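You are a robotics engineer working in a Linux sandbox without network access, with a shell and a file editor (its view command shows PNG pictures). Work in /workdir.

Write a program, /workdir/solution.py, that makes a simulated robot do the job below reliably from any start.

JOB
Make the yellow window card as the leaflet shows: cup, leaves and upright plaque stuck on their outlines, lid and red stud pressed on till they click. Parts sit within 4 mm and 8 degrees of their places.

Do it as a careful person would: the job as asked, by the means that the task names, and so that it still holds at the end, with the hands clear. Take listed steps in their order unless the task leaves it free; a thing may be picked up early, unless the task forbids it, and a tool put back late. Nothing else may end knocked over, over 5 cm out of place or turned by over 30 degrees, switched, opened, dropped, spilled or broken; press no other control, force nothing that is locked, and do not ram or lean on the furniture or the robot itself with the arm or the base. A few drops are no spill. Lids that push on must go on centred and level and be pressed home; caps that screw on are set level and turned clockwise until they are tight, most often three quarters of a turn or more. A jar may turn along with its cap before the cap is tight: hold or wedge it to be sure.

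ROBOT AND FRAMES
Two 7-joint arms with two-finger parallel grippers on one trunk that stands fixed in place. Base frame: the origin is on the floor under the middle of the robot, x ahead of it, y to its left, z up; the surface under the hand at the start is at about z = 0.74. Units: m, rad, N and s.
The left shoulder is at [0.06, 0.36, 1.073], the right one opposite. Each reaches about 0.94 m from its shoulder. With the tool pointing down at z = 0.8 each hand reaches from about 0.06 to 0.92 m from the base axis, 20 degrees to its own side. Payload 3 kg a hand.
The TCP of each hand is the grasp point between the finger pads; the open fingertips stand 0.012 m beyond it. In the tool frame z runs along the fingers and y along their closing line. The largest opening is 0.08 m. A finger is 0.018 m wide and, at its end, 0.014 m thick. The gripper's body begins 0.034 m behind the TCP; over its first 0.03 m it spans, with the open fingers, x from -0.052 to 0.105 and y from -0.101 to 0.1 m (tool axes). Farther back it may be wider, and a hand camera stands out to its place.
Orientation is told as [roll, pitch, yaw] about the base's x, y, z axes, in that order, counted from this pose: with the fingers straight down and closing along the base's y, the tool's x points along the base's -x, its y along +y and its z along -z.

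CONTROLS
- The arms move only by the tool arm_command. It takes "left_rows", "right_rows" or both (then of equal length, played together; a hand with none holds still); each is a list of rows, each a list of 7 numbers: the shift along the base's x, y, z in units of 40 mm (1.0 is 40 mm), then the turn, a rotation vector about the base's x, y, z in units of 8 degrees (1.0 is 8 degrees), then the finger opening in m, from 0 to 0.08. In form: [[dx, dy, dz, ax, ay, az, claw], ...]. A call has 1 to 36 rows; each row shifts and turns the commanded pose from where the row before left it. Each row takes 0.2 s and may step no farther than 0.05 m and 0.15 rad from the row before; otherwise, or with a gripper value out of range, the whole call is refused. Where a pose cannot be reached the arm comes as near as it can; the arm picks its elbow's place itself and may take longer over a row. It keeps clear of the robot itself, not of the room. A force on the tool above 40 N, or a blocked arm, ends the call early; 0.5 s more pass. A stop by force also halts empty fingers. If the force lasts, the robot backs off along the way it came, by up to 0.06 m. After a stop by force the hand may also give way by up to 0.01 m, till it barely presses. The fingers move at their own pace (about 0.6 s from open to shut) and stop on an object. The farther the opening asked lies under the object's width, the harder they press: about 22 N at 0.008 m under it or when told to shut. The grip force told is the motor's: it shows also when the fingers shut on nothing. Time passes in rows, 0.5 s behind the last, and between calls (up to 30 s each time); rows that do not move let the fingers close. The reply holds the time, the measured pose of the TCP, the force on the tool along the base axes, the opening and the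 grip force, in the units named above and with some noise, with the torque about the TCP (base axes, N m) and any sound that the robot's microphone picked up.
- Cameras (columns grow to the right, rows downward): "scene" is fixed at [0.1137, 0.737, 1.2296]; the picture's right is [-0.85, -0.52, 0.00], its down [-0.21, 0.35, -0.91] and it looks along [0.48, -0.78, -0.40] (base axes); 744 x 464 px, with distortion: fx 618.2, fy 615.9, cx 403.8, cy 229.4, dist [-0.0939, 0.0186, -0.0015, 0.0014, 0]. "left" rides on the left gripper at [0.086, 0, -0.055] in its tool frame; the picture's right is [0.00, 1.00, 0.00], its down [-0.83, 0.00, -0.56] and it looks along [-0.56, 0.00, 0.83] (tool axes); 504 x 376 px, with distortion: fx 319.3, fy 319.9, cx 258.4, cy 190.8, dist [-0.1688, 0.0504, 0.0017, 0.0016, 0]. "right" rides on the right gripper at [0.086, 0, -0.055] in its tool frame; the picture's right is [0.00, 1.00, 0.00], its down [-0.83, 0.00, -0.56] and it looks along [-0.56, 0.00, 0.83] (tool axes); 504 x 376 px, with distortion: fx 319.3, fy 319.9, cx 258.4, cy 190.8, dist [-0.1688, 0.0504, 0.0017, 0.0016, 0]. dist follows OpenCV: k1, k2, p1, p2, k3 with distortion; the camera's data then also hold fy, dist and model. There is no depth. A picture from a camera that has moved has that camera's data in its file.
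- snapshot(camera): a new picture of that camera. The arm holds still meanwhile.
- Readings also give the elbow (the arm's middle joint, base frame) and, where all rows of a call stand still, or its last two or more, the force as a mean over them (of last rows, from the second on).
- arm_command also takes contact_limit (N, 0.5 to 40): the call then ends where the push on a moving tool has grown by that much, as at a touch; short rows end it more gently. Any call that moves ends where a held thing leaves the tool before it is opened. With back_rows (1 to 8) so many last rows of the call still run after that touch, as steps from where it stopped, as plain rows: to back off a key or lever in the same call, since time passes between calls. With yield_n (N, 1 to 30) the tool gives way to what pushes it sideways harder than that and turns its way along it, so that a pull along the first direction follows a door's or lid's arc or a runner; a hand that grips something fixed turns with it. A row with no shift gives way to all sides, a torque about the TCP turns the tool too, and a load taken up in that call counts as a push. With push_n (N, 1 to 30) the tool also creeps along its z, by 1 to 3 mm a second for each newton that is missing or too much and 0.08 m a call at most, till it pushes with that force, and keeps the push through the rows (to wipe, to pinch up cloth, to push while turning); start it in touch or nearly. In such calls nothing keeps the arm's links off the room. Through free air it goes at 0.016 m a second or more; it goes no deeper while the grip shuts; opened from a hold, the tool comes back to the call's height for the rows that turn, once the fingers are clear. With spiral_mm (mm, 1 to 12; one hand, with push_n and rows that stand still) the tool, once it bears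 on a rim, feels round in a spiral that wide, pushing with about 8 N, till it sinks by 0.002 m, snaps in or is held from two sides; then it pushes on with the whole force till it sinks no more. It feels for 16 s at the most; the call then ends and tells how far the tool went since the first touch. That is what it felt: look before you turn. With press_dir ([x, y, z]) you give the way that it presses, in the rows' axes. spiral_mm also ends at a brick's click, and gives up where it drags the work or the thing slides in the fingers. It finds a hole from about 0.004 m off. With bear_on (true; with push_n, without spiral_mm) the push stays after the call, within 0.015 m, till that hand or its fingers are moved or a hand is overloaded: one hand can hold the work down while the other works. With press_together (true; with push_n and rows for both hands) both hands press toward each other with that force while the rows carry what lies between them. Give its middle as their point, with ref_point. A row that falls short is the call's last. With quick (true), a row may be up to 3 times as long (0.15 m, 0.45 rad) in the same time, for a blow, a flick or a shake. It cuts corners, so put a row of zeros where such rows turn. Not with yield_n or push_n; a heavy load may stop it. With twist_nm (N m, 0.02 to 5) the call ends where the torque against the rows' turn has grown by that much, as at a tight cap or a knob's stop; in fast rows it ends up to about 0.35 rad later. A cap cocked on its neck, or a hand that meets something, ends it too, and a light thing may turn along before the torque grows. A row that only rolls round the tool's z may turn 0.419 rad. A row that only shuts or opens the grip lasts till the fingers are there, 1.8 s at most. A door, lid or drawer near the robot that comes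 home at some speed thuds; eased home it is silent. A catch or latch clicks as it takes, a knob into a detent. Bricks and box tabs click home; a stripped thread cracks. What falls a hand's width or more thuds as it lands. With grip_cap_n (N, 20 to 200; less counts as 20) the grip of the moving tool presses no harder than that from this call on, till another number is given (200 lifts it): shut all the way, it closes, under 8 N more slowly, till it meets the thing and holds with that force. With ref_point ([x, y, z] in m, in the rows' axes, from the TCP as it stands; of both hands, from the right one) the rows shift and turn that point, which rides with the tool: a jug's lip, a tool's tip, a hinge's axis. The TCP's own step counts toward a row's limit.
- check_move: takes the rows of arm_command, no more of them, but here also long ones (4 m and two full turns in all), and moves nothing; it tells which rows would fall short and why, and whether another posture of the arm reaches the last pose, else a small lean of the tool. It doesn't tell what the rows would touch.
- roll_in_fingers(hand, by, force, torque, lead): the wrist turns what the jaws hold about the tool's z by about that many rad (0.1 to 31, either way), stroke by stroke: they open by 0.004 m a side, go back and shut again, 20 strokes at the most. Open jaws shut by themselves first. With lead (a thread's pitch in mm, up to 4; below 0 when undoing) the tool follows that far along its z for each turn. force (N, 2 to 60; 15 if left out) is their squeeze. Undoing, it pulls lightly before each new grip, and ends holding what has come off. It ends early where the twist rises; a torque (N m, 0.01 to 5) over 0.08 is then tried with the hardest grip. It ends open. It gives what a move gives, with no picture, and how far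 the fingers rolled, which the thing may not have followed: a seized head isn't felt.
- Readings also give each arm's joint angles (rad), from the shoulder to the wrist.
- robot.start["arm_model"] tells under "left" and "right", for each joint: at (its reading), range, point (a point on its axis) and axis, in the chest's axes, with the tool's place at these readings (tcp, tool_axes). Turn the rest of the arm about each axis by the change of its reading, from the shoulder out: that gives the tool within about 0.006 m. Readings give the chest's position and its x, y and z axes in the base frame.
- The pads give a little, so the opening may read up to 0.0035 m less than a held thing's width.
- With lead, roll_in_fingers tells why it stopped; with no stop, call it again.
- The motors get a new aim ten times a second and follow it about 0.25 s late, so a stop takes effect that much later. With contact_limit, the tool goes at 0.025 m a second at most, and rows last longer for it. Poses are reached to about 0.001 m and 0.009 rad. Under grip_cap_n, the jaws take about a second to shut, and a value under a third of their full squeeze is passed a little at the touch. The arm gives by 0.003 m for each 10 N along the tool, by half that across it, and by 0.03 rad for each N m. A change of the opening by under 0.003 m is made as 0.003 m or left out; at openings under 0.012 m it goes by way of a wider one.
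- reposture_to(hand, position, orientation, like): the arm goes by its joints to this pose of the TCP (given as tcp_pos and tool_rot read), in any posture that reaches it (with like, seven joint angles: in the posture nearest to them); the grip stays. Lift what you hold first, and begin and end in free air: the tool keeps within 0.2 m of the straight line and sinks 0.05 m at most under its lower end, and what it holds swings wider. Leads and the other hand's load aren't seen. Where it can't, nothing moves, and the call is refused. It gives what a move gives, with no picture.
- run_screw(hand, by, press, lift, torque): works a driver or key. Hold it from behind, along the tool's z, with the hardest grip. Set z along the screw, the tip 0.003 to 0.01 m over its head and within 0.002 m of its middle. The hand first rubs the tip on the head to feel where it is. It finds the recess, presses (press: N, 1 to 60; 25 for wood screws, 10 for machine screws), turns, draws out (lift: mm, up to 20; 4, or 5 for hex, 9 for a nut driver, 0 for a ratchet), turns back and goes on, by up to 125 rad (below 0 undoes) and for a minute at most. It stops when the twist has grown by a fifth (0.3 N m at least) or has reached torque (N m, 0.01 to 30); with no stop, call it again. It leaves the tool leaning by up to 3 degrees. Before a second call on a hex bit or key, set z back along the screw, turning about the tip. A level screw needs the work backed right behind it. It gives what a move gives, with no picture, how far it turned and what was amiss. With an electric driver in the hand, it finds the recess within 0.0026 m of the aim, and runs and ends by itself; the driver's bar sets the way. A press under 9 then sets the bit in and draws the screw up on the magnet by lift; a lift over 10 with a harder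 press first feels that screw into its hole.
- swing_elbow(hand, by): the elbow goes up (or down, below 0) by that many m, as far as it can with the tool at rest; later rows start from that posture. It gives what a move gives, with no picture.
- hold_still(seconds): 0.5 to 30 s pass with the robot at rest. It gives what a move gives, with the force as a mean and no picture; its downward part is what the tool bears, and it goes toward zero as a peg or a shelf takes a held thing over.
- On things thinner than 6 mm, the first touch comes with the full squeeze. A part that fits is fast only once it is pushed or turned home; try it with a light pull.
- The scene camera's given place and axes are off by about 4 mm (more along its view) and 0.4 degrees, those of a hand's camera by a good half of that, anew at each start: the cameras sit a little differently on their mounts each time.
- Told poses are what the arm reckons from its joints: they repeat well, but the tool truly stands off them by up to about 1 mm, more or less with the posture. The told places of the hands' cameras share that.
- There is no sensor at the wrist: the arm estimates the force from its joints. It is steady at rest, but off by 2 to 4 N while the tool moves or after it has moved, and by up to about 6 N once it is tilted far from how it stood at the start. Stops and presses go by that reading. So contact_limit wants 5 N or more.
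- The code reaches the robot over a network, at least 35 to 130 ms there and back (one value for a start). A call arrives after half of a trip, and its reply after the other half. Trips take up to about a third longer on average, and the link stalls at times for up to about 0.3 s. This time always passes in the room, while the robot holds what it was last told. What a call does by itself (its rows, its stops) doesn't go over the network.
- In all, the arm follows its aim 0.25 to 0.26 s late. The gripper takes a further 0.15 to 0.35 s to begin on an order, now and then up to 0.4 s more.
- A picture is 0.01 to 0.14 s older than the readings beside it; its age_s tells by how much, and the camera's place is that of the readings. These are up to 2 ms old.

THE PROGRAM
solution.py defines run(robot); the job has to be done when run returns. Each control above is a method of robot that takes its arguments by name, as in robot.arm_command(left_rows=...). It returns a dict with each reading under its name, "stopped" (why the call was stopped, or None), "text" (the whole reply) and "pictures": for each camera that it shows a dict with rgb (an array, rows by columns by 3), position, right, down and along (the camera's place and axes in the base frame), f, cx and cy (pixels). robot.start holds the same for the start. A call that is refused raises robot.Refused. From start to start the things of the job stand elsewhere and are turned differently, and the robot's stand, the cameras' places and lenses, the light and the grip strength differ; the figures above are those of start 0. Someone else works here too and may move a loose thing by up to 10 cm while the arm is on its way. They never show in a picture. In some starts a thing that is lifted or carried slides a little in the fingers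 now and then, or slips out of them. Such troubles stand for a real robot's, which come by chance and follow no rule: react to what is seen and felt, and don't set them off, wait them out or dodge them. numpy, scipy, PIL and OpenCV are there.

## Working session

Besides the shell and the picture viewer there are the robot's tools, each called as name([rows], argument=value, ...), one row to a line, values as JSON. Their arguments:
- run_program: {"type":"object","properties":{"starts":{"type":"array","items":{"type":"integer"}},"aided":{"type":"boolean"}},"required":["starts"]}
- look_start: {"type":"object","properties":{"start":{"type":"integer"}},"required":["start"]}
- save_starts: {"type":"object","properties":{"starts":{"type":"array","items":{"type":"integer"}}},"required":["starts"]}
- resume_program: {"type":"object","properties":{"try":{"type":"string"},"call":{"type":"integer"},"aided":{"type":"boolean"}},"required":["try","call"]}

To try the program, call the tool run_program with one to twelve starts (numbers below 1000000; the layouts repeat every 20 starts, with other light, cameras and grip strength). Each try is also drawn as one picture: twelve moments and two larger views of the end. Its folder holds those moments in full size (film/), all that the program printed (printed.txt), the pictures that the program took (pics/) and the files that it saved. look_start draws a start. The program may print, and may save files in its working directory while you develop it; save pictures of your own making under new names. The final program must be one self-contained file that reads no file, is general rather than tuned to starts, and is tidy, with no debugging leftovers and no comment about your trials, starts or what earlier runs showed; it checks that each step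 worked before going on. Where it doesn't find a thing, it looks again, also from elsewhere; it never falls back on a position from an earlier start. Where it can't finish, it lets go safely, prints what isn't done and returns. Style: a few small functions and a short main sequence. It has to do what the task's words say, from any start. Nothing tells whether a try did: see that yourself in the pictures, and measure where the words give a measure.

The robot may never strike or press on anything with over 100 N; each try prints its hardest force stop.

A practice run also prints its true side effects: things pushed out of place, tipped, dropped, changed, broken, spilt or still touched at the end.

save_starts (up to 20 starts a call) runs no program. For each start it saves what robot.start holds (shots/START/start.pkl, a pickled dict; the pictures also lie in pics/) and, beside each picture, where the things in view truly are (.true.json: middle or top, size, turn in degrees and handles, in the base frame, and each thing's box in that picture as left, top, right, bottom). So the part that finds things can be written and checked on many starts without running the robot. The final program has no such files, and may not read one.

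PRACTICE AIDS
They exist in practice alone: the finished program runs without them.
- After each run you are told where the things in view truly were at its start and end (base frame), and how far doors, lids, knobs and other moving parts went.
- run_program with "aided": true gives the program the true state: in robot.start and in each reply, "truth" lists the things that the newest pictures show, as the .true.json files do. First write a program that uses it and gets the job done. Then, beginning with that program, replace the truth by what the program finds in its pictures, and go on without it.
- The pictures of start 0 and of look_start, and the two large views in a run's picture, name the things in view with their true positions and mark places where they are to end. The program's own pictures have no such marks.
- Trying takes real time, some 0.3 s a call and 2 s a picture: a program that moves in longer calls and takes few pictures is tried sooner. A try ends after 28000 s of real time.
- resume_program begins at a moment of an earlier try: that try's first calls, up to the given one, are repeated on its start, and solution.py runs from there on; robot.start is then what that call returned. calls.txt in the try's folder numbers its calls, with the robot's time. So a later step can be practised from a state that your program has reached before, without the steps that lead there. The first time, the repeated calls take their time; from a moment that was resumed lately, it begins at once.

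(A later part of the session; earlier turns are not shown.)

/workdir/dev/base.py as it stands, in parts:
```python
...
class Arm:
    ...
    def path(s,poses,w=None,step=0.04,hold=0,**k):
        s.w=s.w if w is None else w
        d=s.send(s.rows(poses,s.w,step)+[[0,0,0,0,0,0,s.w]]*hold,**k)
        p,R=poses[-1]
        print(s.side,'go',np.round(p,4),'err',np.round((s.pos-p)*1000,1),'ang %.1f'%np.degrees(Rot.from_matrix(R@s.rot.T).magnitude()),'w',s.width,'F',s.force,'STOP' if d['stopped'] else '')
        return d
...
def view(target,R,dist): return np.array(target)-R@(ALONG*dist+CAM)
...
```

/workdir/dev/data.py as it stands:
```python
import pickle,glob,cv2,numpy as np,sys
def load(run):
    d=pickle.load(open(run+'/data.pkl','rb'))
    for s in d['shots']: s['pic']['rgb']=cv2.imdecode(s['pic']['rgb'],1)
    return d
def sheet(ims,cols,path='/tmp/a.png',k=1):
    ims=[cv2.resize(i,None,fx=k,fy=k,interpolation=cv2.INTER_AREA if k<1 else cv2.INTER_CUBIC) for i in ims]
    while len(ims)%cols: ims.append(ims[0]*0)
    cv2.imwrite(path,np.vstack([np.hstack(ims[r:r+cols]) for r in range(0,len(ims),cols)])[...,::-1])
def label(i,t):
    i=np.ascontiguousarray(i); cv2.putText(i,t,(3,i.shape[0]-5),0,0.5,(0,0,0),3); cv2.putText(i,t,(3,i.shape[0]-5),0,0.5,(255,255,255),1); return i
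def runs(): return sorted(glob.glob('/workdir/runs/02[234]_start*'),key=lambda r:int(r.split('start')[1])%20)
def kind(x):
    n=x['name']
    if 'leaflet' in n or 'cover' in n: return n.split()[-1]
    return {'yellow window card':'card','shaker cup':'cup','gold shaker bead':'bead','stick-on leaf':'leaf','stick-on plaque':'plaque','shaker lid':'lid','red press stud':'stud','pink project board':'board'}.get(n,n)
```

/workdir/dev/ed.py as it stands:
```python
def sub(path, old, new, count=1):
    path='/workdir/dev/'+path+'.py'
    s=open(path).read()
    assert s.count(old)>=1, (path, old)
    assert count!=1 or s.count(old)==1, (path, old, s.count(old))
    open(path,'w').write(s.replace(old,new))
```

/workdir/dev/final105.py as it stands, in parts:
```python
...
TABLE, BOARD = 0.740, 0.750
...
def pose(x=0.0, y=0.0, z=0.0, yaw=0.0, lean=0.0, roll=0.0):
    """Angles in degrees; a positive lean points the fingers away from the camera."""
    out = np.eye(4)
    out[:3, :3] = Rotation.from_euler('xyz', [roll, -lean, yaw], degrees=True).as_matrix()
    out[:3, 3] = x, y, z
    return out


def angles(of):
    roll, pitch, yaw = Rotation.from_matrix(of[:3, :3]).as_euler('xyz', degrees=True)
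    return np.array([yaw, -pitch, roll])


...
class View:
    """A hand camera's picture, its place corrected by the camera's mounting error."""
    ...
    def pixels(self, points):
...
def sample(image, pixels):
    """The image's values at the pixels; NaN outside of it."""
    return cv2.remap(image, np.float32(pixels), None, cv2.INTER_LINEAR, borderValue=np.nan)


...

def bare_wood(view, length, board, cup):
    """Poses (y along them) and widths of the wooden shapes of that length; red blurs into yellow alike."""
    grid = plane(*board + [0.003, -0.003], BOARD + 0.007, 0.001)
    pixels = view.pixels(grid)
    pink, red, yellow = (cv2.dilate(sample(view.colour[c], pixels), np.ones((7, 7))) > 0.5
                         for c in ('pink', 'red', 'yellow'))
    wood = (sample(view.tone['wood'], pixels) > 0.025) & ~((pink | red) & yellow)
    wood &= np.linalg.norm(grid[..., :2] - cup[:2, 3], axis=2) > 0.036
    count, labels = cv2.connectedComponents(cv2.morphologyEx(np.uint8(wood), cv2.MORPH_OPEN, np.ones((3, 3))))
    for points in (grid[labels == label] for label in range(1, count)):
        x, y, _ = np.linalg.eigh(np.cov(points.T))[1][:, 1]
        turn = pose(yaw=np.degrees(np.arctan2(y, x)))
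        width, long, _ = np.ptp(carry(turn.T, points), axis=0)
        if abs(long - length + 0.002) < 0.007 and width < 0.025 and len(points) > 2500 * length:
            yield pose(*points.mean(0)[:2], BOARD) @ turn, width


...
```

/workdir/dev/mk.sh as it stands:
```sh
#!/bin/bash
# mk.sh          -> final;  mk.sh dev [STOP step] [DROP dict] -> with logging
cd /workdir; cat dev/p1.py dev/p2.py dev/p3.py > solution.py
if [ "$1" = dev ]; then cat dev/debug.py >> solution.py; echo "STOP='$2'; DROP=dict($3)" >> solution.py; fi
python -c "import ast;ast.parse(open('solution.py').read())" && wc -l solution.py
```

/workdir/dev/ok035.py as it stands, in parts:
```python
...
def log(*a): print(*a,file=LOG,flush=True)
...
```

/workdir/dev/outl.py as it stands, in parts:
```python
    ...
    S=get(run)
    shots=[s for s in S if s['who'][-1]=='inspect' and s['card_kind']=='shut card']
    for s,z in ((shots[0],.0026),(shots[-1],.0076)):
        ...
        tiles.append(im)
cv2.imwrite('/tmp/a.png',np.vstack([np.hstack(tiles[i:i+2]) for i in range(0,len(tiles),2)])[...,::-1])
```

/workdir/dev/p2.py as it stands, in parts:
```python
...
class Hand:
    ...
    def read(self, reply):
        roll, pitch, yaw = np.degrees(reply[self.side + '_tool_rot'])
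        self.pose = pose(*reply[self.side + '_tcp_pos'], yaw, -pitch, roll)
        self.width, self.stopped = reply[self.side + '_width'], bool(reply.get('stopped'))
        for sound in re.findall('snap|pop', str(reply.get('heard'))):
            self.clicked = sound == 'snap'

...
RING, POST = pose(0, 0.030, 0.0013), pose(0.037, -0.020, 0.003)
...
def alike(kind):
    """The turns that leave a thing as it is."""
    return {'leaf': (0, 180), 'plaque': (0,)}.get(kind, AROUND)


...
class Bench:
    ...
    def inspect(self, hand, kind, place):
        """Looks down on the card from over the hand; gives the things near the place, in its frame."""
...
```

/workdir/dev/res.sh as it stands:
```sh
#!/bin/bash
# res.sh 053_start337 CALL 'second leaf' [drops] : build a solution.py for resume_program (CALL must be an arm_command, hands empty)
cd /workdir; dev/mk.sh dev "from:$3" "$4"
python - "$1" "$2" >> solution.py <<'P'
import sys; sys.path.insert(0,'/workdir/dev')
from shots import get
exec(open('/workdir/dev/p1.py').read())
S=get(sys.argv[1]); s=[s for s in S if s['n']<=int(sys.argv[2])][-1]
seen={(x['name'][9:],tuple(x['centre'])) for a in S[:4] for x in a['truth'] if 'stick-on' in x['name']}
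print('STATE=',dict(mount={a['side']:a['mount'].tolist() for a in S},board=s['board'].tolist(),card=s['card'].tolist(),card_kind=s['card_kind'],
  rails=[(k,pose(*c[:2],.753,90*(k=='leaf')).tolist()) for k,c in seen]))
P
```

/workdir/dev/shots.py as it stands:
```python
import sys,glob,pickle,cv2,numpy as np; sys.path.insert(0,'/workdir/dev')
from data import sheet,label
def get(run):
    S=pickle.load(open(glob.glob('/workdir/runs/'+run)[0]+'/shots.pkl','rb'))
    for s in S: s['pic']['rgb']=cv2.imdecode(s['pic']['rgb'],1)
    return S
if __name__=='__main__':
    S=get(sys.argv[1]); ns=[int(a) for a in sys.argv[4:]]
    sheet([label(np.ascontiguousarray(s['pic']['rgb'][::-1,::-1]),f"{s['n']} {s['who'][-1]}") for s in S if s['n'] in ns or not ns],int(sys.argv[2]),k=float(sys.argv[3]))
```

```bash
cd /workdir && python - <<'EOF'
import sys; sys.path.insert(0,'dev')
from ed import sub
sub('p2','''        ys = np.arange(*np.clip(near[1, 3] + beside, -0.3, 0.3), 0.02)
''','''        bare = np.clip(self.board + [0.03, -0.03], [[0], [-0.3]], [[0.72], [0.3]])
        xs, ys = np.arange(*bare[0], 0.02), np.arange(*np.clip(near[1, 3] + beside, *bare[1]), 0.02)
''')
sub('p2','''        spots = [pose(x, y, BOARD) for x in np.arange(self.board[0, 0] + 0.03, 0.72, 0.02) for y in ys]
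''','''        spots = [pose(x, y, BOARD) for x, y in product(xs, ys)]
''')
EOF
grep -n "def free_spot" -A10 dev/p2.py; sed -n 286,291p runs/112_start167/calls.txt; dev/res.sh 112_start167 288 'second leaf'
```

```text
281:    def free_spot(self, near, beside=(-0.12, 0.12)):
282-        """The bare spot of the board that is closest to a place, within a range of y from it."""
283-        bare = np.clip(self.board + [0.03, -0.03], [[0], [-0.3]], [[0.72], [0.3]])
284-        xs, ys = np.arange(*bare[0], 0.02), np.arange(*np.clip(near[1, 3] + beside, *bare[1]), 0.02)
285-        others = [thing for _, thing in self.standing()]
286-        others += [self.card @ pose(u, v) for u in np.arange(-0.15, 0.06, 0.05) for v in (-0.075, 0, 0.075)
287-                   if u > -0.06 or self.card_kind == 'card']
288-        spots = [pose(x, y, BOARD) for x, y in product(xs, ys)]
289-        return min(spots, key=lambda spot: gap(spot, near) + 5 * max(0.07 - gap(spot, nearest(others, spot)), 0))
290-
291-    def relief(self, but):
286 433.4 s arm_command
287 433.5 s snapshot
288 434.9 s arm_command
289 435.0 s snapshot
290 438.5 s arm_command
291 440.4 s reposture_to
1382 solution.py
```

```bash
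cd /workdir && python - <<'EOF'
import sys; sys.path.insert(0,'dev')
from ed import sub
sub('p2','''        xs, ys = np.arange(*bare[0], 0.02), np.arange(*np.clip(near[1, 3] + beside, *bare[1]), 0.02)
''','''        xs, ys = np.linspace(*bare[0], 14), np.linspace(*np.clip(near[1, 3] + beside, *bare[1]), 13)
''')
EOF
dev/res.sh 112_start167 288 'second leaf'
```

```text
1382 solution.py
```

resume_program(try="112_start167", call=288, aided=true)

```text
start 167: the program ran to its end; ended at 705 s after 164 calls; force stops 0; side effects: none; picture: runs/113_start167/film.png
truly, at the start (base frame, m): yellow window card middle [0.546, 0.185, 0.755], turned -171.0 degrees; shaker cup middle [0.495, 0.318, 0.758], turned 45.0 degrees; gold shaker bead middle [0.419, 0.092, 0.754], turned -84.0 degrees; gold shaker bead middle [0.539, 0.442, 0.754], turned 131.0 degrees; gold shaker bead middle [0.671, 0.315, 0.754], turned 45.0 degrees; stick-on leaf middle [0.63, -0.135, 0.761], turned -90.0 degrees; stick-on leaf middle [0.63, -0.205, 0.761], turned -90.0 degrees; stick-on plaque middle [0.55, -0.17, 0.761], turned -90.0 degrees; shaker lid middle [0.64, 0.411, 0.755], turned 122.0 degrees; red press stud middle [0.713, -0.256, 0.745], turned -75.0 degrees; yellow window card cover middle [0.642, 0.209, 0.762], turned to 11.0 degrees (shut 180.0, open 0.0); pink project board middle [0.54, 0.065, 0.749], turned -90.0 degrees; window card leaflet middle [0.875, -0.013, 0.873], turned -94.0 degrees
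truly, at the end (base frame, m): yellow window card middle [0.584, -0.037, 0.754], turned -90.0 degrees; shaker cup middle [0.613, -0.037, 0.759], turned 124.0 degrees; gold shaker bead middle [0.623, -0.044, 0.759], turned -4.0 degrees; gold shaker bead middle [0.615, -0.025, 0.759], turned -149.0 degrees; gold shaker bead middle [0.602, -0.042, 0.759], turned 84.0 degrees; stick-on leaf middle [0.552, -0.05, 0.756], turned 126.0 degrees; stick-on leaf middle [0.557, -0.02, 0.756], turned -124.0 degrees; stick-on plaque middle [0.522, -0.037, 0.756], turned -90.0 degrees; shaker lid middle [0.613, -0.036, 0.766], turned -158.0 degrees; red press stud middle [0.564, -0.074, 0.758], turned 16.0 degrees; pink project board middle [0.54, 0.065, 0.749], turned -90.0 degrees; yellow window card cover middle [0.576, -0.037, 0.753], turned to 179.7 degrees (shut 180.0, open 0.0)
truly, parts that move: yellow window card cover turns from 180 (shut) to 0 (open) degrees: 11 at the start, 11 to 180.1 on the way, 179.7 at the end
The card is made.
```

```bash
cd /workdir && dev/mk.sh; grep -E "grasp |set_aside|STOPTEXT|inspect|survey \{" runs/113_start167/log.txt | cut -c1-150
```

```text
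1240 solution.py
16 survey {'cup': 1, 'lid': 1, 'bead': 3, 'stud': 1, 'leaf': 2, 'plaque': 1} card [582.0 -35.8 751.1][-88.9 0.6 0.1]
23 grasp False right leaf [611.4 -117.5 754.2][56.6 -0.0 0.0] grip [ 0. -0.  0.] 
31 grasp True right leaf [610.0 -113.8 753.9][57.5 0.0 0.0] grip [-90.  -0.   0.] SPARE
40   snap r pick/set_aside
40 set_aside [570.0 -233.8 750.0][0.0 -0.0 0.0]
48 STOPTEXT stopped in row 4 (right hand): the held thing left the tool; the commanded pose is now the measured one [0.5734, -0.2356, 0.7991] [-0.019,
52 grasp False right leaf [573.7 -235.7 753.9][79.8 -0.0 -0.0] grip [ 0. -0.  0.] 
72 survey {'cup': 1, 'lid': 1, 'bead': 3, 'stud': 1, 'leaf': 1, 'plaque': 1} card [581.4 -37.5 751.1][-89.9 0.5 0.1]
101   snap l turn/set_aside
101 set_aside [550.0 90.0 750.0][0.0 -0.0 0.0]
109 grasp True left leaf [549.1 92.1 753.9][93.5 0.0 -0.0] grip [180.  -0.   0.] 
121   snap l sits/inspect
121 inspect leaf 1.0 [0.8 0.1 -0.0][0.2 -0.0 0.0]Terr[-0.2 0.4 1.7] yaw126.0 tilt0
128   snap l sits/inspect
128 inspect leaf 1.0 [1.0 0.1 -0.0][0.4 -0.0 0.0]Terr[-0.0 0.6 1.6] yaw126.0 tilt0
140 grasp True right plaque [550.4 -170.4 757.9][-0.0 -0.0 0.0] grip [ 0. -0.  0.] 
152   snap r sits/inspect
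152 inspect plaque 1.0 [-2.1 -0.5 -0.2][-0.1 -0.1 -0.0]Terr[-0.1 0.2 0.9] yaw-90.0 tilt0
159   snap r sits/inspect
159 inspect plaque 1.0 [-2.2 -0.5 -0.2][0.0 -0.1 -0.0]Terr[-0.2 -0.6 1.0] yaw-90.0 tilt0
```

```bash
cd /workdir; cp solution.py dev/final113.py; dev/mk.sh dev "" "leaf=1,plaque=1,stud=1,lid=1,cup=1"
```

```text
1382 solution.py
```

run_program(starts=[187,182,186,183,192,197,387,190], aided=true)

```text
start 187: the program ran to its end; ended at 859 s after 532 calls; force stops 0; side effects: none; picture: runs/114_start187/film.png
truly, at the start (base frame, m): yellow window card middle [0.546, 0.185, 0.755], turned -171.0 degrees; shaker cup middle [0.495, 0.318, 0.758], turned 45.0 degrees; gold shaker bead middle [0.419, 0.092, 0.754], turned -84.0 degrees; gold shaker bead middle [0.539, 0.442, 0.754], turned 131.0 degrees; gold shaker bead middle [0.671, 0.315, 0.754], turned 45.0 degrees; stick-on leaf middle [0.63, -0.135, 0.761], turned -90.0 degrees; stick-on leaf middle [0.63, -0.205, 0.761], turned -90.0 degrees; stick-on plaque middle [0.55, -0.17, 0.761], turned -90.0 degrees; shaker lid middle [0.64, 0.411, 0.755], turned 122.0 degrees; red press stud middle [0.713, -0.256, 0.745], turned -75.0 degrees; yellow window card cover middle [0.642, 0.209, 0.762], turned to 11.0 degrees (shut 180.0, open 0.0); pink project board middle [0.54, 0.065, 0.749], turned -90.0 degrees; window card leaflet middle [0.875, -0.013, 0.873], turned -94.0 degrees
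truly, at the end (base frame, m): yellow window card middle [0.58, -0.039, 0.754], turned -87.0 degrees; shaker cup middle [0.61, -0.039, 0.759], turned 127.0 degrees; gold shaker bead middle [0.619, -0.046, 0.759], turned 5.0 degrees; gold shaker bead middle [0.6, -0.047, 0.759], turned -142.0 degrees; gold shaker bead middle [0.608, -0.03, 0.759], turned 92.0 degrees; stick-on leaf middle [0.547, -0.052, 0.756], turned 129.0 degrees; stick-on leaf middle [0.553, -0.024, 0.756], turned -122.0 degrees; stick-on plaque middle [0.518, -0.041, 0.756], turned -87.0 degrees; shaker lid middle [0.61, -0.039, 0.765], turned -155.0 degrees; red press stud middle [0.562, -0.077, 0.758], turned 20.0 degrees; pink project board middle [0.54, 0.065, 0.749], turned -90.0 degrees
truly, parts that move: yellow window card cover turns from 180 (shut) to 0 (open) degrees: 11 at the start, 10.9 to 180.1 on the way, 179.7 at the end
The card is made.

start 182: the program ran to its end; ended at 1105 s after 689 calls; force stops 0; side effects: none; picture: runs/114_start182/film.png
truly, at the start (base frame, m): yellow window card middle [0.683, 0.053, 0.754], turned 125.0 degrees; shaker cup middle [0.696, 0.394, 0.758], turned -10.0 degrees; gold shaker bead middle [0.862, 0.366, 0.754], turned 59.0 degrees; gold shaker bead middle [0.767, 0.312, 0.754], turned -109.0 degrees; gold shaker bead middle [0.755, 0.19, 0.754], turned -44.0 degrees; stick-on leaf middle [0.83, -0.135, 0.761], turned -90.0 degrees; stick-on leaf middle [0.83, -0.205, 0.761], turned -90.0 degrees; stick-on plaque middle [0.75, -0.17, 0.761], turned -90.0 degrees; shaker lid middle [0.593, 0.242, 0.755], turned -97.0 degrees; red press stud middle [0.675, -0.213, 0.755], turned -146.0 degrees; yellow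 window card cover middle [0.747, -0.023, 0.76], turned to 11.0 degrees (shut 180.0, open 0.0); pink project board middle [0.74, 0.065, 0.749], turned -90.0 degrees
truly, at the end (base frame, m): yellow window card middle [0.676, 0.09, 0.754], turned -89.0 degrees; shaker cup middle [0.707, 0.091, 0.759], turned 130.0 degrees; gold shaker bead middle [0.707, 0.095, 0.759], turned -159.0 degrees; gold shaker bead middle [0.715, 0.081, 0.759], turned 31.0 degrees; stick-on leaf middle [0.65, 0.107, 0.756], turned -128.0 degrees; stick-on leaf middle [0.644, 0.075, 0.756], turned -54.0 degrees; stick-on plaque middle [0.614, 0.09, 0.756], turned -90.0 degrees; shaker lid middle [0.707, 0.091, 0.766], turned 79.0 degrees; red press stud middle [0.657, 0.053, 0.758], turned -33.0 degrees
truly, parts that move: yellow window card cover turns from 180 (shut) to 0 (open) degrees: 11 at the start, 10.9 to 180.1 on the way, 179.7 at the end
The card is made.

start 186: the program ran to its end; ended at 353 s after 208 calls; force stops 0; side effects: none; picture: runs/114_start186/film.png
truly, at the start (base frame, m): yellow window card middle [0.72, -0.135, 0.754], turned -90.0 degrees; shaker cup middle [0.57, 0.109, 0.758], turned 20.0 degrees; gold shaker bead middle [0.636, 0.131, 0.754], turned -84.0 degrees; gold shaker bead middle [0.588, -0.069, 0.754], turned -112.0 degrees; gold shaker bead middle [0.617, -0.102, 0.754], turned 75.0 degrees; stick-on leaf middle [0.78, -0.285, 0.761], turned -90.0 degrees; stick-on leaf middle [0.78, -0.355, 0.761], turned -90.0 degrees; stick-on plaque middle [0.7, -0.32, 0.761], turned -90.0 degrees; shaker lid middle [0.798, 0.078, 0.756], turned 171.0 degrees; red press stud middle [0.749, -0.211, 0.755], turned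 -138.0 degrees; yellow window card cover middle [0.711, -0.036, 0.76], turned to 11.0 degrees (shut 180.0, open 0.0); pink project board middle [0.69, -0.085, 0.749], turned -90.0 degrees
truly, at the end (base frame, m): yellow window card middle [0.768, -0.255, 0.778], turned -92.0 degrees; shaker cup middle [0.719, -0.138, 0.763], turned 26.0 degrees; gold shaker bead middle [0.636, 0.131, 0.754], turned -85.0 degrees; gold shaker bead middle [0.588, -0.069, 0.754], turned -112.0 degrees; gold shaker bead middle [0.617, -0.102, 0.754], turned 75.0 degrees; stick-on leaf middle [0.78, -0.355, 0.761], turned -90.0 degrees; stick-on plaque middle [0.7, -0.32, 0.761], turned -90.0 degrees; shaker lid middle [0.798, 0.078, 0.756], turned 171.0 degrees
truly, parts that move: yellow window card cover turns from 180 (shut) to 0 (open) degrees: 11 at the start, 11 to 11.6 on the way, 11.1 at the end
Not done: cup, beads, lid, fold, stud, first leaf, second leaf, plaque (the card is not in sight).

start 183: the program ran to its end; ended at 742 s after 476 calls; force stops 0; side effects: none; picture: runs/114_start183/film.png
truly, at the start (base frame, m): yellow window card middle [0.59, 0.058, 0.754], turned -8.0 degrees; shaker cup middle [0.537, 0.296, 0.758], turned -99.0 degrees; gold shaker bead middle [0.518, 0.381, 0.754], turned 140.0 degrees; gold shaker bead middle [0.561, 0.421, 0.754], turned -76.0 degrees; gold shaker bead middle [0.763, 0.331, 0.744], turned -125.0 degrees; stick-on leaf middle [0.68, -0.135, 0.761], turned -90.0 degrees; stick-on leaf middle [0.68, -0.205, 0.761], turned -90.0 degrees; stick-on plaque middle [0.6, -0.17, 0.761], turned -90.0 degrees; shaker lid middle [0.7, 0.364, 0.755], turned 28.0 degrees; red press stud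 middle [0.722, -0.001, 0.755], turned 100.0 degrees; pink project board middle [0.59, 0.065, 0.749], turned -90.0 degrees; yellow window card cover middle [0.491, 0.063, 0.76], turned to 11.0 degrees (shut 180.0, open 0.0)
truly, at the end (base frame, m): yellow window card middle [0.62, -0.038, 0.754], turned -94.0 degrees; shaker cup middle [0.649, -0.041, 0.76], turned 177.0 degrees; gold shaker bead middle [0.659, -0.048, 0.759], turned 73.0 degrees; gold shaker bead middle [0.648, -0.03, 0.759], turned -155.0 degrees; gold shaker bead middle [0.642, -0.051, 0.759], turned 136.0 degrees; stick-on leaf middle [0.587, -0.049, 0.756], turned 122.0 degrees; stick-on leaf middle [0.594, -0.019, 0.756], turned 51.0 degrees; stick-on plaque middle [0.559, -0.035, 0.756], turned -94.0 degrees; shaker lid middle [0.649, -0.041, 0.765], turned -55.0 degrees; red press stud middle [0.597, -0.074, 0.758], turned 160.0 degrees; pink project board middle [0.59, 0.065, 0.749], turned -90.0 degrees
truly, parts that move: yellow window card cover turns from 180 (shut) to 0 (open) degrees: 11 at the start, 11 to 180.1 on the way, 179.7 at the end
The card is made.

start 192: the program ran to its end; ended at 985 s after 609 calls; force stops 0; side effects: none; picture: runs/114_start192/film.png
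truly, at the start (base frame, m): yellow window card middle [0.67, -0.135, 0.754], turned -90.0 degrees; shaker cup middle [0.616, 0.076, 0.758], turned -79.0 degrees; gold shaker bead middle [0.684, 0.087, 0.756], turned -132.0 degrees; gold shaker bead middle [0.533, 0.176, 0.754], turned -29.0 degrees; gold shaker bead middle [0.768, -0.094, 0.754], turned 36.0 degrees; stick-on leaf middle [0.73, -0.285, 0.761], turned -90.0 degrees; stick-on leaf middle [0.73, -0.355, 0.761], turned -90.0 degrees; stick-on plaque middle [0.65, -0.32, 0.761], turned -90.0 degrees; shaker lid middle [0.771, 0.075, 0.755], turned -43.0 degrees; red press stud middle [0.568, -0.082, 0.755], turned -99.0 degrees; yellow window card cover middle [0.661, -0.036, 0.76], turned to 11.0 degrees (shut 180.0, open 0.0); pink project board middle [0.64, -0.085, 0.749], turned -90.0 degrees; window card leaflet middle [0.968, -0.074, 0.873], turned -102.0 degrees
truly, at the end (base frame, m): yellow window card middle [0.626, 0.077, 0.755], turned -89.0 degrees; shaker cup middle [0.655, 0.079, 0.761], turned -168.0 degrees; gold shaker bead middle [0.652, 0.083, 0.761], turned -130.0 degrees; gold shaker bead middle [0.664, 0.07, 0.761], turned -10.0 degrees; gold shaker bead middle [0.648, 0.068, 0.761], turned 36.0 degrees; stick-on leaf middle [0.598, 0.092, 0.756], turned -124.0 degrees; stick-on leaf middle [0.593, 0.063, 0.756], turned -54.0 degrees; stick-on plaque middle [0.566, 0.077, 0.756], turned -89.0 degrees; shaker lid middle [0.655, 0.079, 0.767], turned -17.0 degrees; red press stud middle [0.606, 0.039, 0.759], turned -12.0 degrees
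truly, parts that move: yellow window card cover turns from 180 (shut) to 0 (open) degrees: 11 at the start, 8.8 to 180.1 on the way, 179.7 at the end
The card is made.

start 197: the program ran to its end; ended at 1504 s after 870 calls; force stops 0; side effects: none; picture: runs/114_start197/film.png
truly, at the start (base frame, m): yellow window card middle [0.493, 0.051, 0.754], turned 114.0 degrees; shaker cup middle [0.732, 0.421, 0.758], turned -67.0 degrees; gold shaker bead middle [0.589, 0.402, 0.754], turned 174.0 degrees; gold shaker bead middle [0.549, 0.192, 0.754], turned -114.0 degrees; gold shaker bead middle [0.471, 0.205, 0.754], turned -34.0 degrees; stick-on leaf middle [0.68, -0.135, 0.761], turned -90.0 degrees; stick-on leaf middle [0.68, -0.205, 0.761], turned -90.0 degrees; stick-on plaque middle [0.6, -0.17, 0.761], turned -90.0 degrees; shaker lid middle [0.699, 0.056, 0.755], turned -111.0 degrees; red press stud middle [0.49, -0.22, 0.755], turned 93.0 degrees; pink project board middle [0.59, 0.065, 0.749], turned -90.0 degrees; yellow window card cover middle [0.542, -0.036, 0.76], turned to 11.0 degrees (shut 180.0, open 0.0)
truly, at the end (base frame, m): yellow window card middle [0.628, -0.028, 0.754], turned -89.0 degrees; shaker cup middle [0.657, -0.029, 0.759], turned 97.0 degrees; gold shaker bead middle [0.669, -0.028, 0.759], turned -21.0 degrees; gold shaker bead middle [0.656, -0.018, 0.759], turned 46.0 degrees; stick-on leaf middle [0.601, -0.012, 0.756], turned -124.0 degrees; stick-on leaf middle [0.689, -0.201, 0.756], turned -90.0 degrees; stick-on plaque middle [0.6, -0.17, 0.761], turned -90.0 degrees; shaker lid middle [0.657, -0.028, 0.766], turned 51.0 degrees; red press stud middle [0.608, -0.065,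 0.758], turned -176.0 degrees
truly, parts that move: yellow window card cover turns from 180 (shut) to 0 (open) degrees: 11 at the start, 11 to 180.1 on the way, 179.7 at the end
Not done: second leaf, plaque (no leaf is in sight).

start 387: the program ran to its end; ended at 693 s after 438 calls; force stops 0; side effects: none; picture: runs/114_start387/film.png
truly, at the start (base frame, m): yellow window card middle [0.546, 0.185, 0.755], turned -171.0 degrees; shaker cup middle [0.495, 0.318, 0.758], turned 45.0 degrees; gold shaker bead middle [0.419, 0.092, 0.754], turned -84.0 degrees; gold shaker bead middle [0.539, 0.442, 0.754], turned 131.0 degrees; gold shaker bead middle [0.671, 0.315, 0.754], turned 45.0 degrees; stick-on leaf middle [0.63, -0.135, 0.761], turned -90.0 degrees; stick-on leaf middle [0.63, -0.205, 0.761], turned -90.0 degrees; stick-on plaque middle [0.55, -0.17, 0.761], turned -90.0 degrees; shaker lid middle [0.64, 0.411, 0.755], turned 122.0 degrees; red press stud middle [0.713, -0.256, 0.745], turned -75.0 degrees; yellow window card cover middle [0.642, 0.209, 0.762], turned to 11.0 degrees (shut 180.0, open 0.0); window card leaflet middle [0.875, -0.013, 0.873], turned -94.0 degrees; pink project board middle [0.54, 0.065, 0.749], turned -90.0 degrees
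truly, at the end (base frame, m): yellow window card middle [0.587, -0.033, 0.754], turned -90.0 degrees; shaker cup middle [0.616, -0.033, 0.759], turned 125.0 degrees; gold shaker bead middle [0.625, -0.039, 0.759], turned -3.0 degrees; gold shaker bead middle [0.608, -0.039, 0.759], turned -149.0 degrees; gold shaker bead middle [0.616, -0.024, 0.759], turned 82.0 degrees; stick-on leaf middle [0.56, -0.015, 0.756], turned -124.0 degrees; stick-on leaf middle [0.553, -0.046, 0.756], turned 125.0 degrees; stick-on plaque middle [0.525, -0.033, 0.756], turned -90.0 degrees; shaker lid middle [0.617, -0.033, 0.766], turned -157.0 degrees; red press stud middle [0.567, -0.07, 0.758], turned 35.0 degrees; pink project board middle [0.54, 0.065, 0.749], turned -90.0 degrees; yellow window card cover middle [0.578, -0.033, 0.753], turned to 179.7 degrees (shut 180.0, open 0.0)
truly, parts that move: yellow window card cover turns from 180 (shut) to 0 (open) degrees: 11 at the start, 10.7 to 180.1 on the way, 179.7 at the end
The card is made.

start 190: the program ran to its end; ended at 910 s after 568 calls; force stops 0; side effects: none; picture: runs/114_start190/film.png
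truly, at the start (base frame, m): yellow window card middle [0.698, -0.067, 0.754], turned -116.0 degrees; shaker cup middle [0.54, 0.175, 0.758], turned -106.0 degrees; gold shaker bead middle [0.6, 0.06, 0.754], turned -36.0 degrees; gold shaker bead middle [0.682, 0.265, 0.754], turned -131.0 degrees; gold shaker bead middle [0.737, 0.162, 0.754], turned 37.0 degrees; stick-on leaf middle [0.78, -0.185, 0.761], turned -90.0 degrees; stick-on leaf middle [0.78, -0.255, 0.761], turned -90.0 degrees; stick-on plaque middle [0.7, -0.22, 0.761], turned -90.0 degrees; shaker lid middle [0.821, 0.219, 0.755], turned 81.0 degrees; red press stud middle [0.843, -0.124, 0.755], turned -78.0 degrees; pink project board middle [0.69, 0.015, 0.749], turned -90.0 degrees; yellow window card cover middle [0.734, 0.025, 0.76], turned to 11.0 degrees (shut 180.0, open 0.0)
truly, at the end (base frame, m): yellow window card middle [0.63, -0.044, 0.754], turned -90.0 degrees; shaker cup middle [0.661, -0.044, 0.759], turned -126.0 degrees; gold shaker bead middle [0.659, -0.035, 0.759], turned 3.0 degrees; gold shaker bead middle [0.669, -0.053, 0.759], turned -74.0 degrees; stick-on leaf middle [0.605, -0.026, 0.756], turned -125.0 degrees; stick-on leaf middle [0.598, -0.057, 0.756], turned -55.0 degrees; stick-on plaque middle [0.57, -0.042, 0.756], turned -90.0 degrees; shaker lid middle [0.661, -0.044, 0.766], turned 99.0 degrees; red press stud middle [0.61, -0.081, 0.758], turned 36.0 degrees
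truly, parts that move: yellow window card cover turns from 180 (shut) to 0 (open) degrees: 11 at the start, 10.8 to 180.1 on the way, 179.7 at the end
The card is made.
```

```bash
cd /workdir && dev/mk.sh >/dev/null; for s in 182 190; do python - $s <<'EOF'
import sys; sys.path.insert(0,'/workdir/dev')
from shots import get
S=get('114_start'+sys.argv[1]); s=[s for s in S if sum('bead' in x['name'] for x in s['truth'])==3][-1]
print(sys.argv[1],s['n'],'of',S[-1]['n'],[x['centre'] for x in s['truth'] if 'bead' in x['name'] or 'cup' in x['name']])
EOF
done; grep -vE "^[0-9]+   snap|repost|grip_cap" runs/114_start186/log.txt | cut -c1-170 | head -34
```

```text
182 684 of 684 [[0.707, 0.091, 0.759], [0.707, 0.095, 0.759], [0.715, 0.081, 0.759], [0.699, 0.081, 0.759]]
190 563 of 563 [[0.661, -0.044, 0.759], [0.659, -0.035, 0.759], [0.669, -0.053, 0.759], [0.651, -0.05, 0.759]]
0 === step cup
15 survey {'cup': 1, 'lid': 2, 'bead': 3, 'stud': 1, 'leaf': 2, 'plaque': 1} card [721.6 -136.3 750.7][-90.1 0.1 0.3]
21     r {'contact_limit': 8} z 0.7658 w 0.0661 F [-0.2, 0.1, 1.9]  
23 grasp True right cup [570.2 108.8 751.2][-0.0 0.1 0.3] grip [ 0. -0.  0.] 
28 DROP cup 0.52 [664.7 -19.5 790.3][-0.2 0.1 0.2] ([0.665, -0.018, 0.76], 29.0, 'tilt', 0)
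30 check_hold False None [1.0, 1.0, 1.0] [0.0 0.0 -15.0][0.0 -0.0 0.0] 
32 track_card True 0.18 [723.3 -140.7 750.6][-90.3 0.1 0.2] Terr[3.3 -7.7 -9.4] yaw-90.0 tilt12
32 inspect cup 0.0 
48 survey {'cup': 1, 'lid': 1, 'bead': 3, 'stud': 1, 'leaf': 2, 'plaque': 1} card [719.2 -35.7 750.6][90.1 0.0 -0.2]
54     r {'contact_limit': 8} z 0.7689 w 0.065 F [-0.9, 0.4, 2.9]  
57 track_card False 0.2 [719.2 -35.7 750.6][90.1 0.0 -0.2] Terr[-0.9 98.3 0.6] yaw-90.0 tilt0
57 card_stays False Terr[-0.9 98.3 0.6] yaw-90.0 tilt0
59     r {'contact_limit': 6} z 0.7689 w 0.0468 F [0.0, -0.5, 1.6] stopped in row 10 (right hand): the force on the tool change 
81 survey {'cup': 1, 'lid': 1, 'bead': 3, 'stud': 1, 'leaf': 2, 'plaque': 1} card [718.8 -34.9 750.7][90.2 0.0 -0.2]
99 survey {'cup': 1, 'lid': 1, 'bead': 3, 'stud': 1, 'leaf': 2, 'plaque': 1} card [718.7 -34.5 751.0][90.2 0.0 -0.2]
117 survey {'cup': 1, 'lid': 1, 'bead': 3, 'stud': 1, 'leaf': 2, 'plaque': 1} card [721.1 -125.2 750.3][-90.1 0.0 0.1]
119 find_card [720.9 -138.4 749.9][-90.1 0.0 0.1] Terr[0.9 -5.4 -10.1] yaw-90.0 tilt11
119 grasp False right cup [664.6 -18.5 752.6][-0.0 0.0 -0.2] grip [0. 8. 0.] 
125     r {'contact_limit': 8} z 0.7687 w 0.0658 F [-0.5, 0.0, 2.1]  
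127 STOPTEXT stopped in row 4 (right hand): the held thing left the tool; the commanded pose is now the measured one [0.6645, -0.0184, 0.8041] [0.122, 0.794, 0.394, 1.77,
127     r {} z 0.8041 w 0.0417 F [-0.6, 0.3, -0.2] stopped in row 4 (right hand): the held thing left the tool; 
131 grasp False right cup [664.7 -18.4 752.6][-0.0 0.0 0.1] grip [70. 15.  0.] 
137     r {'contact_limit': 8} z 0.7677 w 0.0658 F [-0.2, 0.5, 1.5]  
139 grasp True right cup [664.5 -13.4 752.1][0.0 -0.0 0.4] grip [ 0. -0.  0.] 
141 check_hold True cup [0.84, 0.9, 0.23] [-0.7 -0.2 -15.1][0.0 0.4 0.1] Terr[0.2 -0.6 1.4] yaw33.0 tilt0
141 track_card False 0.03 [720.9 -138.4 749.9][-90.1 0.0 0.1] Terr[-91.1 111.6 -49.1] yaw-87.0 tilt11
159 survey {'cup': 0, 'lid': 1, 'bead': 3, 'stud': 1, 'leaf': 2, 'plaque': 1} card [720.9 -138.4 749.9][-90.1 0.0 0.1]
177 survey {'cup': 0, 'lid': 1, 'bead': 3, 'stud': 1, 'leaf': 2, 'plaque': 1} card [720.9 -138.4 749.9][-90.1 0.0 0.1]
195 survey {'cup': 0, 'lid': 1, 'bead': 3, 'stud': 1, 'leaf': 2, 'plaque': 1} card [720.9 -138.4 749.9][-90.1 0.0 0.1]
198     r {'contact_limit': 6} z 0.8061 w 0.0465 F [0.2, 0.4, 0.7]  
199     r {'contact_limit': 6} z 0.7754 w 0.0465 F [0.7, 0.3, 1.6] stopped in row 10 (right hand): the force on the tool change 
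END [('card', [0.768, -0.255, 0.778], -92.0, 17), ('cup', [0.719, -0.138, 0.763], 26.0, 6), ('bead', [0.636, 0.131, 0.754], -85.0, 0), ('bead', [0.588, -0.069, 0.754], -1
```

```bash
cd /workdir && awk '/=== step second leaf/{f=1} f' runs/114_start197/log.txt | grep -E "DROP|grasp |turn |survey \{|STOPTEXT|set_aside \[" | cut -c1-200 | head -16
```

```text
343 survey {'cup': 1, 'lid': 1, 'bead': 3, 'stud': 1, 'leaf': 1, 'plaque': 1} card [624.5 -26.9 750.6][-90.0 -0.3 0.0]
361 survey {'cup': 1, 'lid': 1, 'bead': 3, 'stud': 1, 'leaf': 1, 'plaque': 1} card [624.4 -27.9 751.8][-89.9 -0.2 0.2]
379 survey {'cup': 1, 'lid': 1, 'bead': 3, 'stud': 1, 'leaf': 1, 'plaque': 1} card [624.4 -27.9 751.8][-89.9 -0.2 0.2]
395 survey {'cup': 1, 'lid': 1, 'bead': 3, 'stud': 1, 'leaf': 1, 'plaque': 1} card [624.6 -27.0 750.7][-90.0 -0.3 0.0]
411 survey {'cup': 1, 'lid': 1, 'bead': 3, 'stud': 1, 'leaf': 2, 'plaque': 1} card [624.3 -27.6 751.8][-89.9 -0.2 0.1]
433 survey {'cup': 1, 'lid': 1, 'bead': 3, 'stud': 1, 'leaf': 1, 'plaque': 1} card [624.4 -26.9 750.7][-90.0 -0.3 0.0]
451 survey {'cup': 1, 'lid': 1, 'bead': 3, 'stud': 1, 'leaf': 1, 'plaque': 1} card [624.3 -28.0 751.9][-89.9 -0.2 0.2]
471 survey {'cup': 1, 'lid': 1, 'bead': 3, 'stud': 1, 'leaf': 1, 'plaque': 1} card [624.3 -28.0 751.9][-89.9 -0.2 0.2]
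489 survey {'cup': 1, 'lid': 1, 'bead': 3, 'stud': 1, 'leaf': 1, 'plaque': 1} card [624.3 -26.8 750.8][-89.9 -0.4 0.0]
507 survey {'cup': 1, 'lid': 1, 'bead': 3, 'stud': 1, 'leaf': 1, 'plaque': 1} card [624.2 -27.7 751.7][-89.9 -0.2 0.2]
525 survey {'cup': 1, 'lid': 1, 'bead': 3, 'stud': 1, 'leaf': 1, 'plaque': 1} card [624.2 -27.7 751.7][-89.9 -0.2 0.2]
568 survey {'cup': 0, 'lid': 1, 'bead': 3, 'stud': 1, 'leaf': 1, 'plaque': 1} card [625.8 93.3 751.2][-89.4 0.2 0.2]
584 survey {'cup': 0, 'lid': 1, 'bead': 3, 'stud': 1, 'leaf': 1, 'plaque': 1} card [625.8 93.6 751.1][-89.3 0.2 0.1]
600 survey {'cup': 1, 'lid': 1, 'bead': 3, 'stud': 1, 'leaf': 2, 'plaque': 1} card [625.8 93.2 751.7][-89.4 0.1 0.1]
622 survey {'cup': 1, 'lid': 1, 'bead': 3, 'stud': 1, 'leaf': 1, 'plaque': 1} card [625.8 93.6 751.2][-89.4 0.2 0.1]
640 survey {'cup': 1, 'lid': 1, 'bead': 3, 'stud': 1, 'leaf': 1, 'plaque': 1} card [625.8 93.0 751.7][-89.4 0.1 0.1]
```

```bash
cd /workdir && grep -E "DROP leaf|grasp \w+ \w+ leaf" runs/114_start197/log.txt | cut -c1-190; sed -n '/^34[3-9]/p;/^41[1-9]/p' runs/114_start197/log.txt | cut -c1-100 | head -8; python - <<'EOF'
import sys; sys.path.insert(0,'/workdir/dev')
from shots import get
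from final113 import *
S=get('114_start197'); T=[]
t=np.array([.689,-.201,.756])
for s in S:
    if 325<s['n']<420 and s['side']=='right':
        v=View(s['pic'],s['mount']); c,r=v.pixels(t).round().astype(int)
        if 30<c<474 and 30<r<346:
            im=cv2.resize(s['pic']['rgb'][r-30:r+30,c-30:c+30][::-1,::-1],None,fx=3,fy=3,interpolation=cv2.INTER_CUBIC)
            cv2.putText(im,str(s['n']),(2,15),0,.5,(255,255,255),1); T.append(im[...,::-1])
            w=[(np.round(p[:2,3]*1000).tolist(),round(wd*1000)) for p,wd in bare_wood(v,.027,s['board'],s['card']@RING)]
            print(s['n'],s['who'],w,[(x['centre'],x['yaw'],x['tilt']) for x in s['truth'] if 'leaf' in x['name'] and x['centre'][1]<-.15][:1])
cv2.imwrite('/tmp/a.png',np.hstack(T[:7]))
EOF
```

```text
273 grasp True right leaf [680.8 -205.7 759.7][90.0 0.0 0.0] grip [ 0. -0.  0.] 
278 DROP leaf 0.02 [679.8 -201.3 793.7][89.3 0.2 -0.2] ([0.689, -0.201, 0.756], -90.0, 'tilt', 44)
308 grasp True right leaf [681.0 -135.7 759.6][90.0 0.0 -0.0] grip [ 0. -0.  0.] 
343   snap r locate/survey
343 survey {'cup': 1, 'lid': 1, 'bead': 3, 'stud': 1, 'leaf': 1, 'plaque': 1} card [624.5 -26.9 750.
345   snap r locate/turn_up
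347 repost right [0.033, -0.644, -0.005, 2.871, 0.002, 0.911, 0.028] [-0.0639, -0.365, 1.3751] None
349 repost left [0.017, 0.063, 0.042, 2.334, -0.01, 0.747, 0.063] [0.1619, 0.3551, 1.3831] None
411   snap r locate/survey
411 survey {'cup': 1, 'lid': 1, 'bead': 3, 'stud': 1, 'leaf': 2, 'plaque': 1} card [624.3 -27.6 751.
413   snap r locate/turn_up
341 ['locate', 'survey'] [] [([0.689, -0.201, 0.756], -90.0, 44)]
343 ['locate', 'survey'] [([687.0, -202.0], 5)] [([0.689, -0.201, 0.756], -90.0, 44)]
345 ['locate', 'turn_up'] [] [([0.689, -0.201, 0.756], -90.0, 44)]
359 ['locate', 'survey'] [] [([0.689, -0.201, 0.756], -90.0, 44)]
361 ['locate', 'survey'] [] [([0.689, -0.201, 0.756], -90.0, 44)]
363 ['locate', 'turn_up'] [] [([0.689, -0.201, 0.756], -90.0, 44)]
377 ['locate', 'survey'] [] [([0.689, -0.201, 0.756], -90.0, 44)]
379 ['locate', 'survey'] [] [([0.689, -0.201, 0.756], -90.0, 44)]
393 ['locate', 'survey'] [] [([0.689, -0.201, 0.756], -90.0, 44)]
395 ['locate', 'survey'] [] [([0.689, -0.201, 0.756], -90.0, 44)]
409 ['locate', 'survey'] [] [([0.689, -0.201, 0.756], -90.0, 44)]
411 ['locate', 'survey'] [([687.0, -201.0], 4)] [([0.689, -0.201, 0.756], -90.0, 44)]
413 ['locate', 'turn_up'] [] [([0.689, -0.201, 0.756], -90.0, 44)]
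415 ['locate', 'turn_up'] [] [([0.689, -0.201, 0.756], -90.0, 44)]
417 ['fetch', 'pick'] [] [([0.689, -0.201, 0.756], -90.0, 44)]
```

View /tmp/a.png

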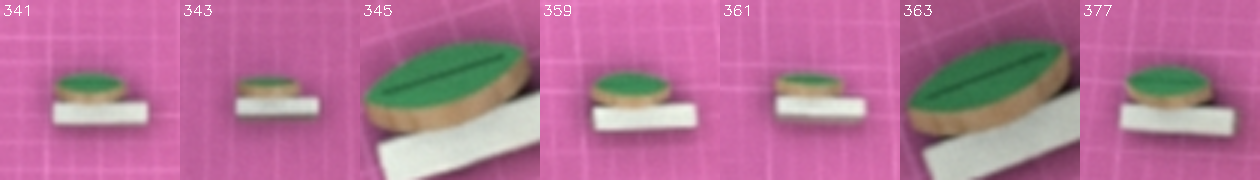

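```bash
cd /workdir && python - <<'EOF'
import glob,re,collections
C=collections.Counter(); L=[]
for f in sorted(glob.glob('runs/*/log.txt')):
    for m in re.finditer(r"DROP (leaf|plaque) ([\d.]+) .*\(\[(.*?)\], .*'tilt', (\d+)\)",open(f).read()):
        t=int(m[4]); b='flat' if t<12 else 'lean' if t<70 else 'edge' if t<110 else 'lean-down' if t<168 else 'down'
        C[m[1],b]+=1
        if b.startswith('lean'): L.append((f[5:17],m[1],m[2],m[3],t,open(f.replace('log','printed')).read()[:8]))
print(sorted(C.items()))
for l in L: print(*l)
EOF
```

```text
[(('leaf', 'down'), 6), (('leaf', 'edge'), 3), (('leaf', 'flat'), 25), (('leaf', 'lean'), 1), (('leaf', 'lean-down'), 1), (('plaque', 'down'), 2), (('plaque', 'flat'), 12)]
114_start190 leaf 0.74 0.632, -0.095, 0.755 167 The card
114_start197 leaf 0.02 0.689, -0.201, 0.756 44 Not done
```

```bash
cd /workdir && cat > dev/wood.py <<'EOF'
import sys,glob,re,inspect,collections; sys.path.insert(0,'/workdir/dev')
from shots import get
import final113 as F
from final113 import *
from multiprocessing import Pool
src=inspect.getsource(F.bare_wood)
new=src.replace('def bare_wood','def bare_wood2').replace("pink, red, yellow = (cv2.dilate(sample(view.colour[c], pixels), np.ones((7, 7))) > 0.5\n                         for c in ('pink', 'red', 'yellow'))",
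"pink, red, yellow, green = (cv2.dilate(sample(view.colour[c], pixels), np.ones((7, 7))) > 0.5\n                         for c in ('pink', 'red', 'yellow', 'green'))").replace("& yellow)","& yellow & ~green)")
new3=src.replace('def bare_wood','def bare_wood3').replace("    wood = (sample","    yellow = cv2.dilate(cv2.erode(sample(view.colour['yellow'], pixels), np.ones((3, 3))), np.ones((9, 9))) > 0.5\n    wood = (sample")
exec(new); exec(new3)
def one(run):
    C=collections.Counter()
    try: S=get(run)
    except Exception: return C
    for s in S:
        if s['card_kind']!='shut card' or s['who'][-1] not in('survey','turn_up'): continue
        v=View(s['pic'],s['mount'])
        for k,L in(('leaf',.027),('plaque',.057)):
            T=[np.array(x['centre'][:2]) for x in s['truth'] if x['name']=='stick-on '+k and x['tilt']>25]
            for f in(bare_wood,bare_wood2,bare_wood3):
                for p,w in f(v,L,s['board'],s['card']@RING):
                    ok=any(np.linalg.norm(t-p[:2,3])<.012 for t in T)
                    C[f.__name__,s['who'][-1],'hit' if ok else 'false']+=1
                    if run=='114_start197' and s['n']<365 and ok: print(s['n'],f.__name__,p[:2,3].round(4),round(w,4),angles(p)[0].round())
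    return C
runs=[f.split('/')[-2] for f in sorted(glob.glob('/workdir/runs/*/log.txt')) if int(f.split('/')[-2][:3])>=52 and 'locate/survey' in open(f).read().split('step stud')[-1] and 'step stud' in open(f).read()]
with Pool(4) as p: C=sum(p.map(one,runs),collections.Counter())
print(len(runs)); [print(k,C[k]) for k in sorted(C)]
EOF
timeout 550 python dev/wood.py
```

```text
31
('bare_wood', 'survey', 'false') 10
('bare_wood', 'survey', 'hit') 127
('bare_wood', 'turn_up', 'false') 6
('bare_wood', 'turn_up', 'hit') 41
('bare_wood2', 'survey', 'false') 10
('bare_wood2', 'survey', 'hit') 131
('bare_wood2', 'turn_up', 'false') 6
('bare_wood2', 'turn_up', 'hit') 45
('bare_wood3', 'survey', 'false') 28
('bare_wood3', 'survey', 'hit') 166
('bare_wood3', 'turn_up', 'false') 6
('bare_wood3', 'turn_up', 'hit') 45
```

```bash
cd /workdir && python - <<'EOF'
import sys; sys.path.insert(0,'dev')
from ed import sub
sub('p1','''    pink, red, yellow = (cv2.dilate(sample(view.colour[c], pixels), np.ones((7, 7))) > 0.5
                         for c in ('pink', 'red', 'yellow'))
    wood = (sample(view.tone['wood'], pixels) > 0.025) & ~((pink | red) & yellow)
''','''    pink, red, yellow, green = (cv2.dilate(sample(view.colour[c], pixels), np.ones((7, 7))) > 0.5
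                                for c in ('pink', 'red', 'yellow', 'green'))
    blurred = (pink | red) & yellow & ~green  # where these colours meet they look like wood
    wood = (sample(view.tone['wood'], pixels) > 0.025) & ~blurred
''')
sub('p1','''of the wooden shapes of that length; red blurs into yellow alike."""''','''of the wooden shapes of that length."""''')
EOF
sed -n '/^32[5-9] /p' runs/114_start197/calls.txt; dev/res.sh 114_start197 326 'second leaf'
```

```text
325 524.0 s arm_command
326 525.7 s arm_command
327 525.8 s snapshot
328 529.6 s arm_command
329 531.5 s reposture_to
1383 solution.py
```

resume_program(try="114_start197", call=326, aided=true)

```text
start 197: the program ran to its end; ended at 895 s after 211 calls; force stops 1, the hardest at 40 N; side effects: none; picture: runs/115_start197/film.png
truly, at the start (base frame, m): yellow window card middle [0.493, 0.051, 0.754], turned 114.0 degrees; shaker cup middle [0.732, 0.421, 0.758], turned -67.0 degrees; gold shaker bead middle [0.589, 0.402, 0.754], turned 174.0 degrees; gold shaker bead middle [0.549, 0.192, 0.754], turned -114.0 degrees; gold shaker bead middle [0.471, 0.205, 0.754], turned -34.0 degrees; stick-on leaf middle [0.68, -0.135, 0.761], turned -90.0 degrees; stick-on leaf middle [0.68, -0.205, 0.761], turned -90.0 degrees; stick-on plaque middle [0.6, -0.17, 0.761], turned -90.0 degrees; shaker lid middle [0.699, 0.056, 0.755], turned -111.0 degrees; red press stud middle [0.49, -0.22, 0.755], turned 93.0 degrees; pink project board middle [0.59, 0.065, 0.749], turned -90.0 degrees; yellow window card cover middle [0.542, -0.036, 0.76], turned to 11.0 degrees (shut 180.0, open 0.0)
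truly, at the end (base frame, m): yellow window card middle [0.627, -0.026, 0.754], turned -89.0 degrees; shaker cup middle [0.657, -0.025, 0.759], turned 97.0 degrees; gold shaker bead middle [0.667, -0.032, 0.759], turned -24.0 degrees; gold shaker bead middle [0.657, -0.019, 0.759], turned 47.0 degrees; stick-on leaf middle [0.6, -0.01, 0.756], turned -124.0 degrees; stick-on leaf middle [0.595, -0.04, 0.756], turned 125.0 degrees; stick-on plaque middle [0.566, -0.025, 0.756], turned -89.0 degrees; shaker lid middle [0.656, -0.025, 0.766], turned 51.0 degrees; red press stud middle [0.607, -0.063, 0.758], turned -176.0 degrees
truly, parts that move: yellow window card cover turns from 180 (shut) to 0 (open) degrees: 11 at the start, 11 to 180.1 on the way, 179.7 at the end
The card is made.
```

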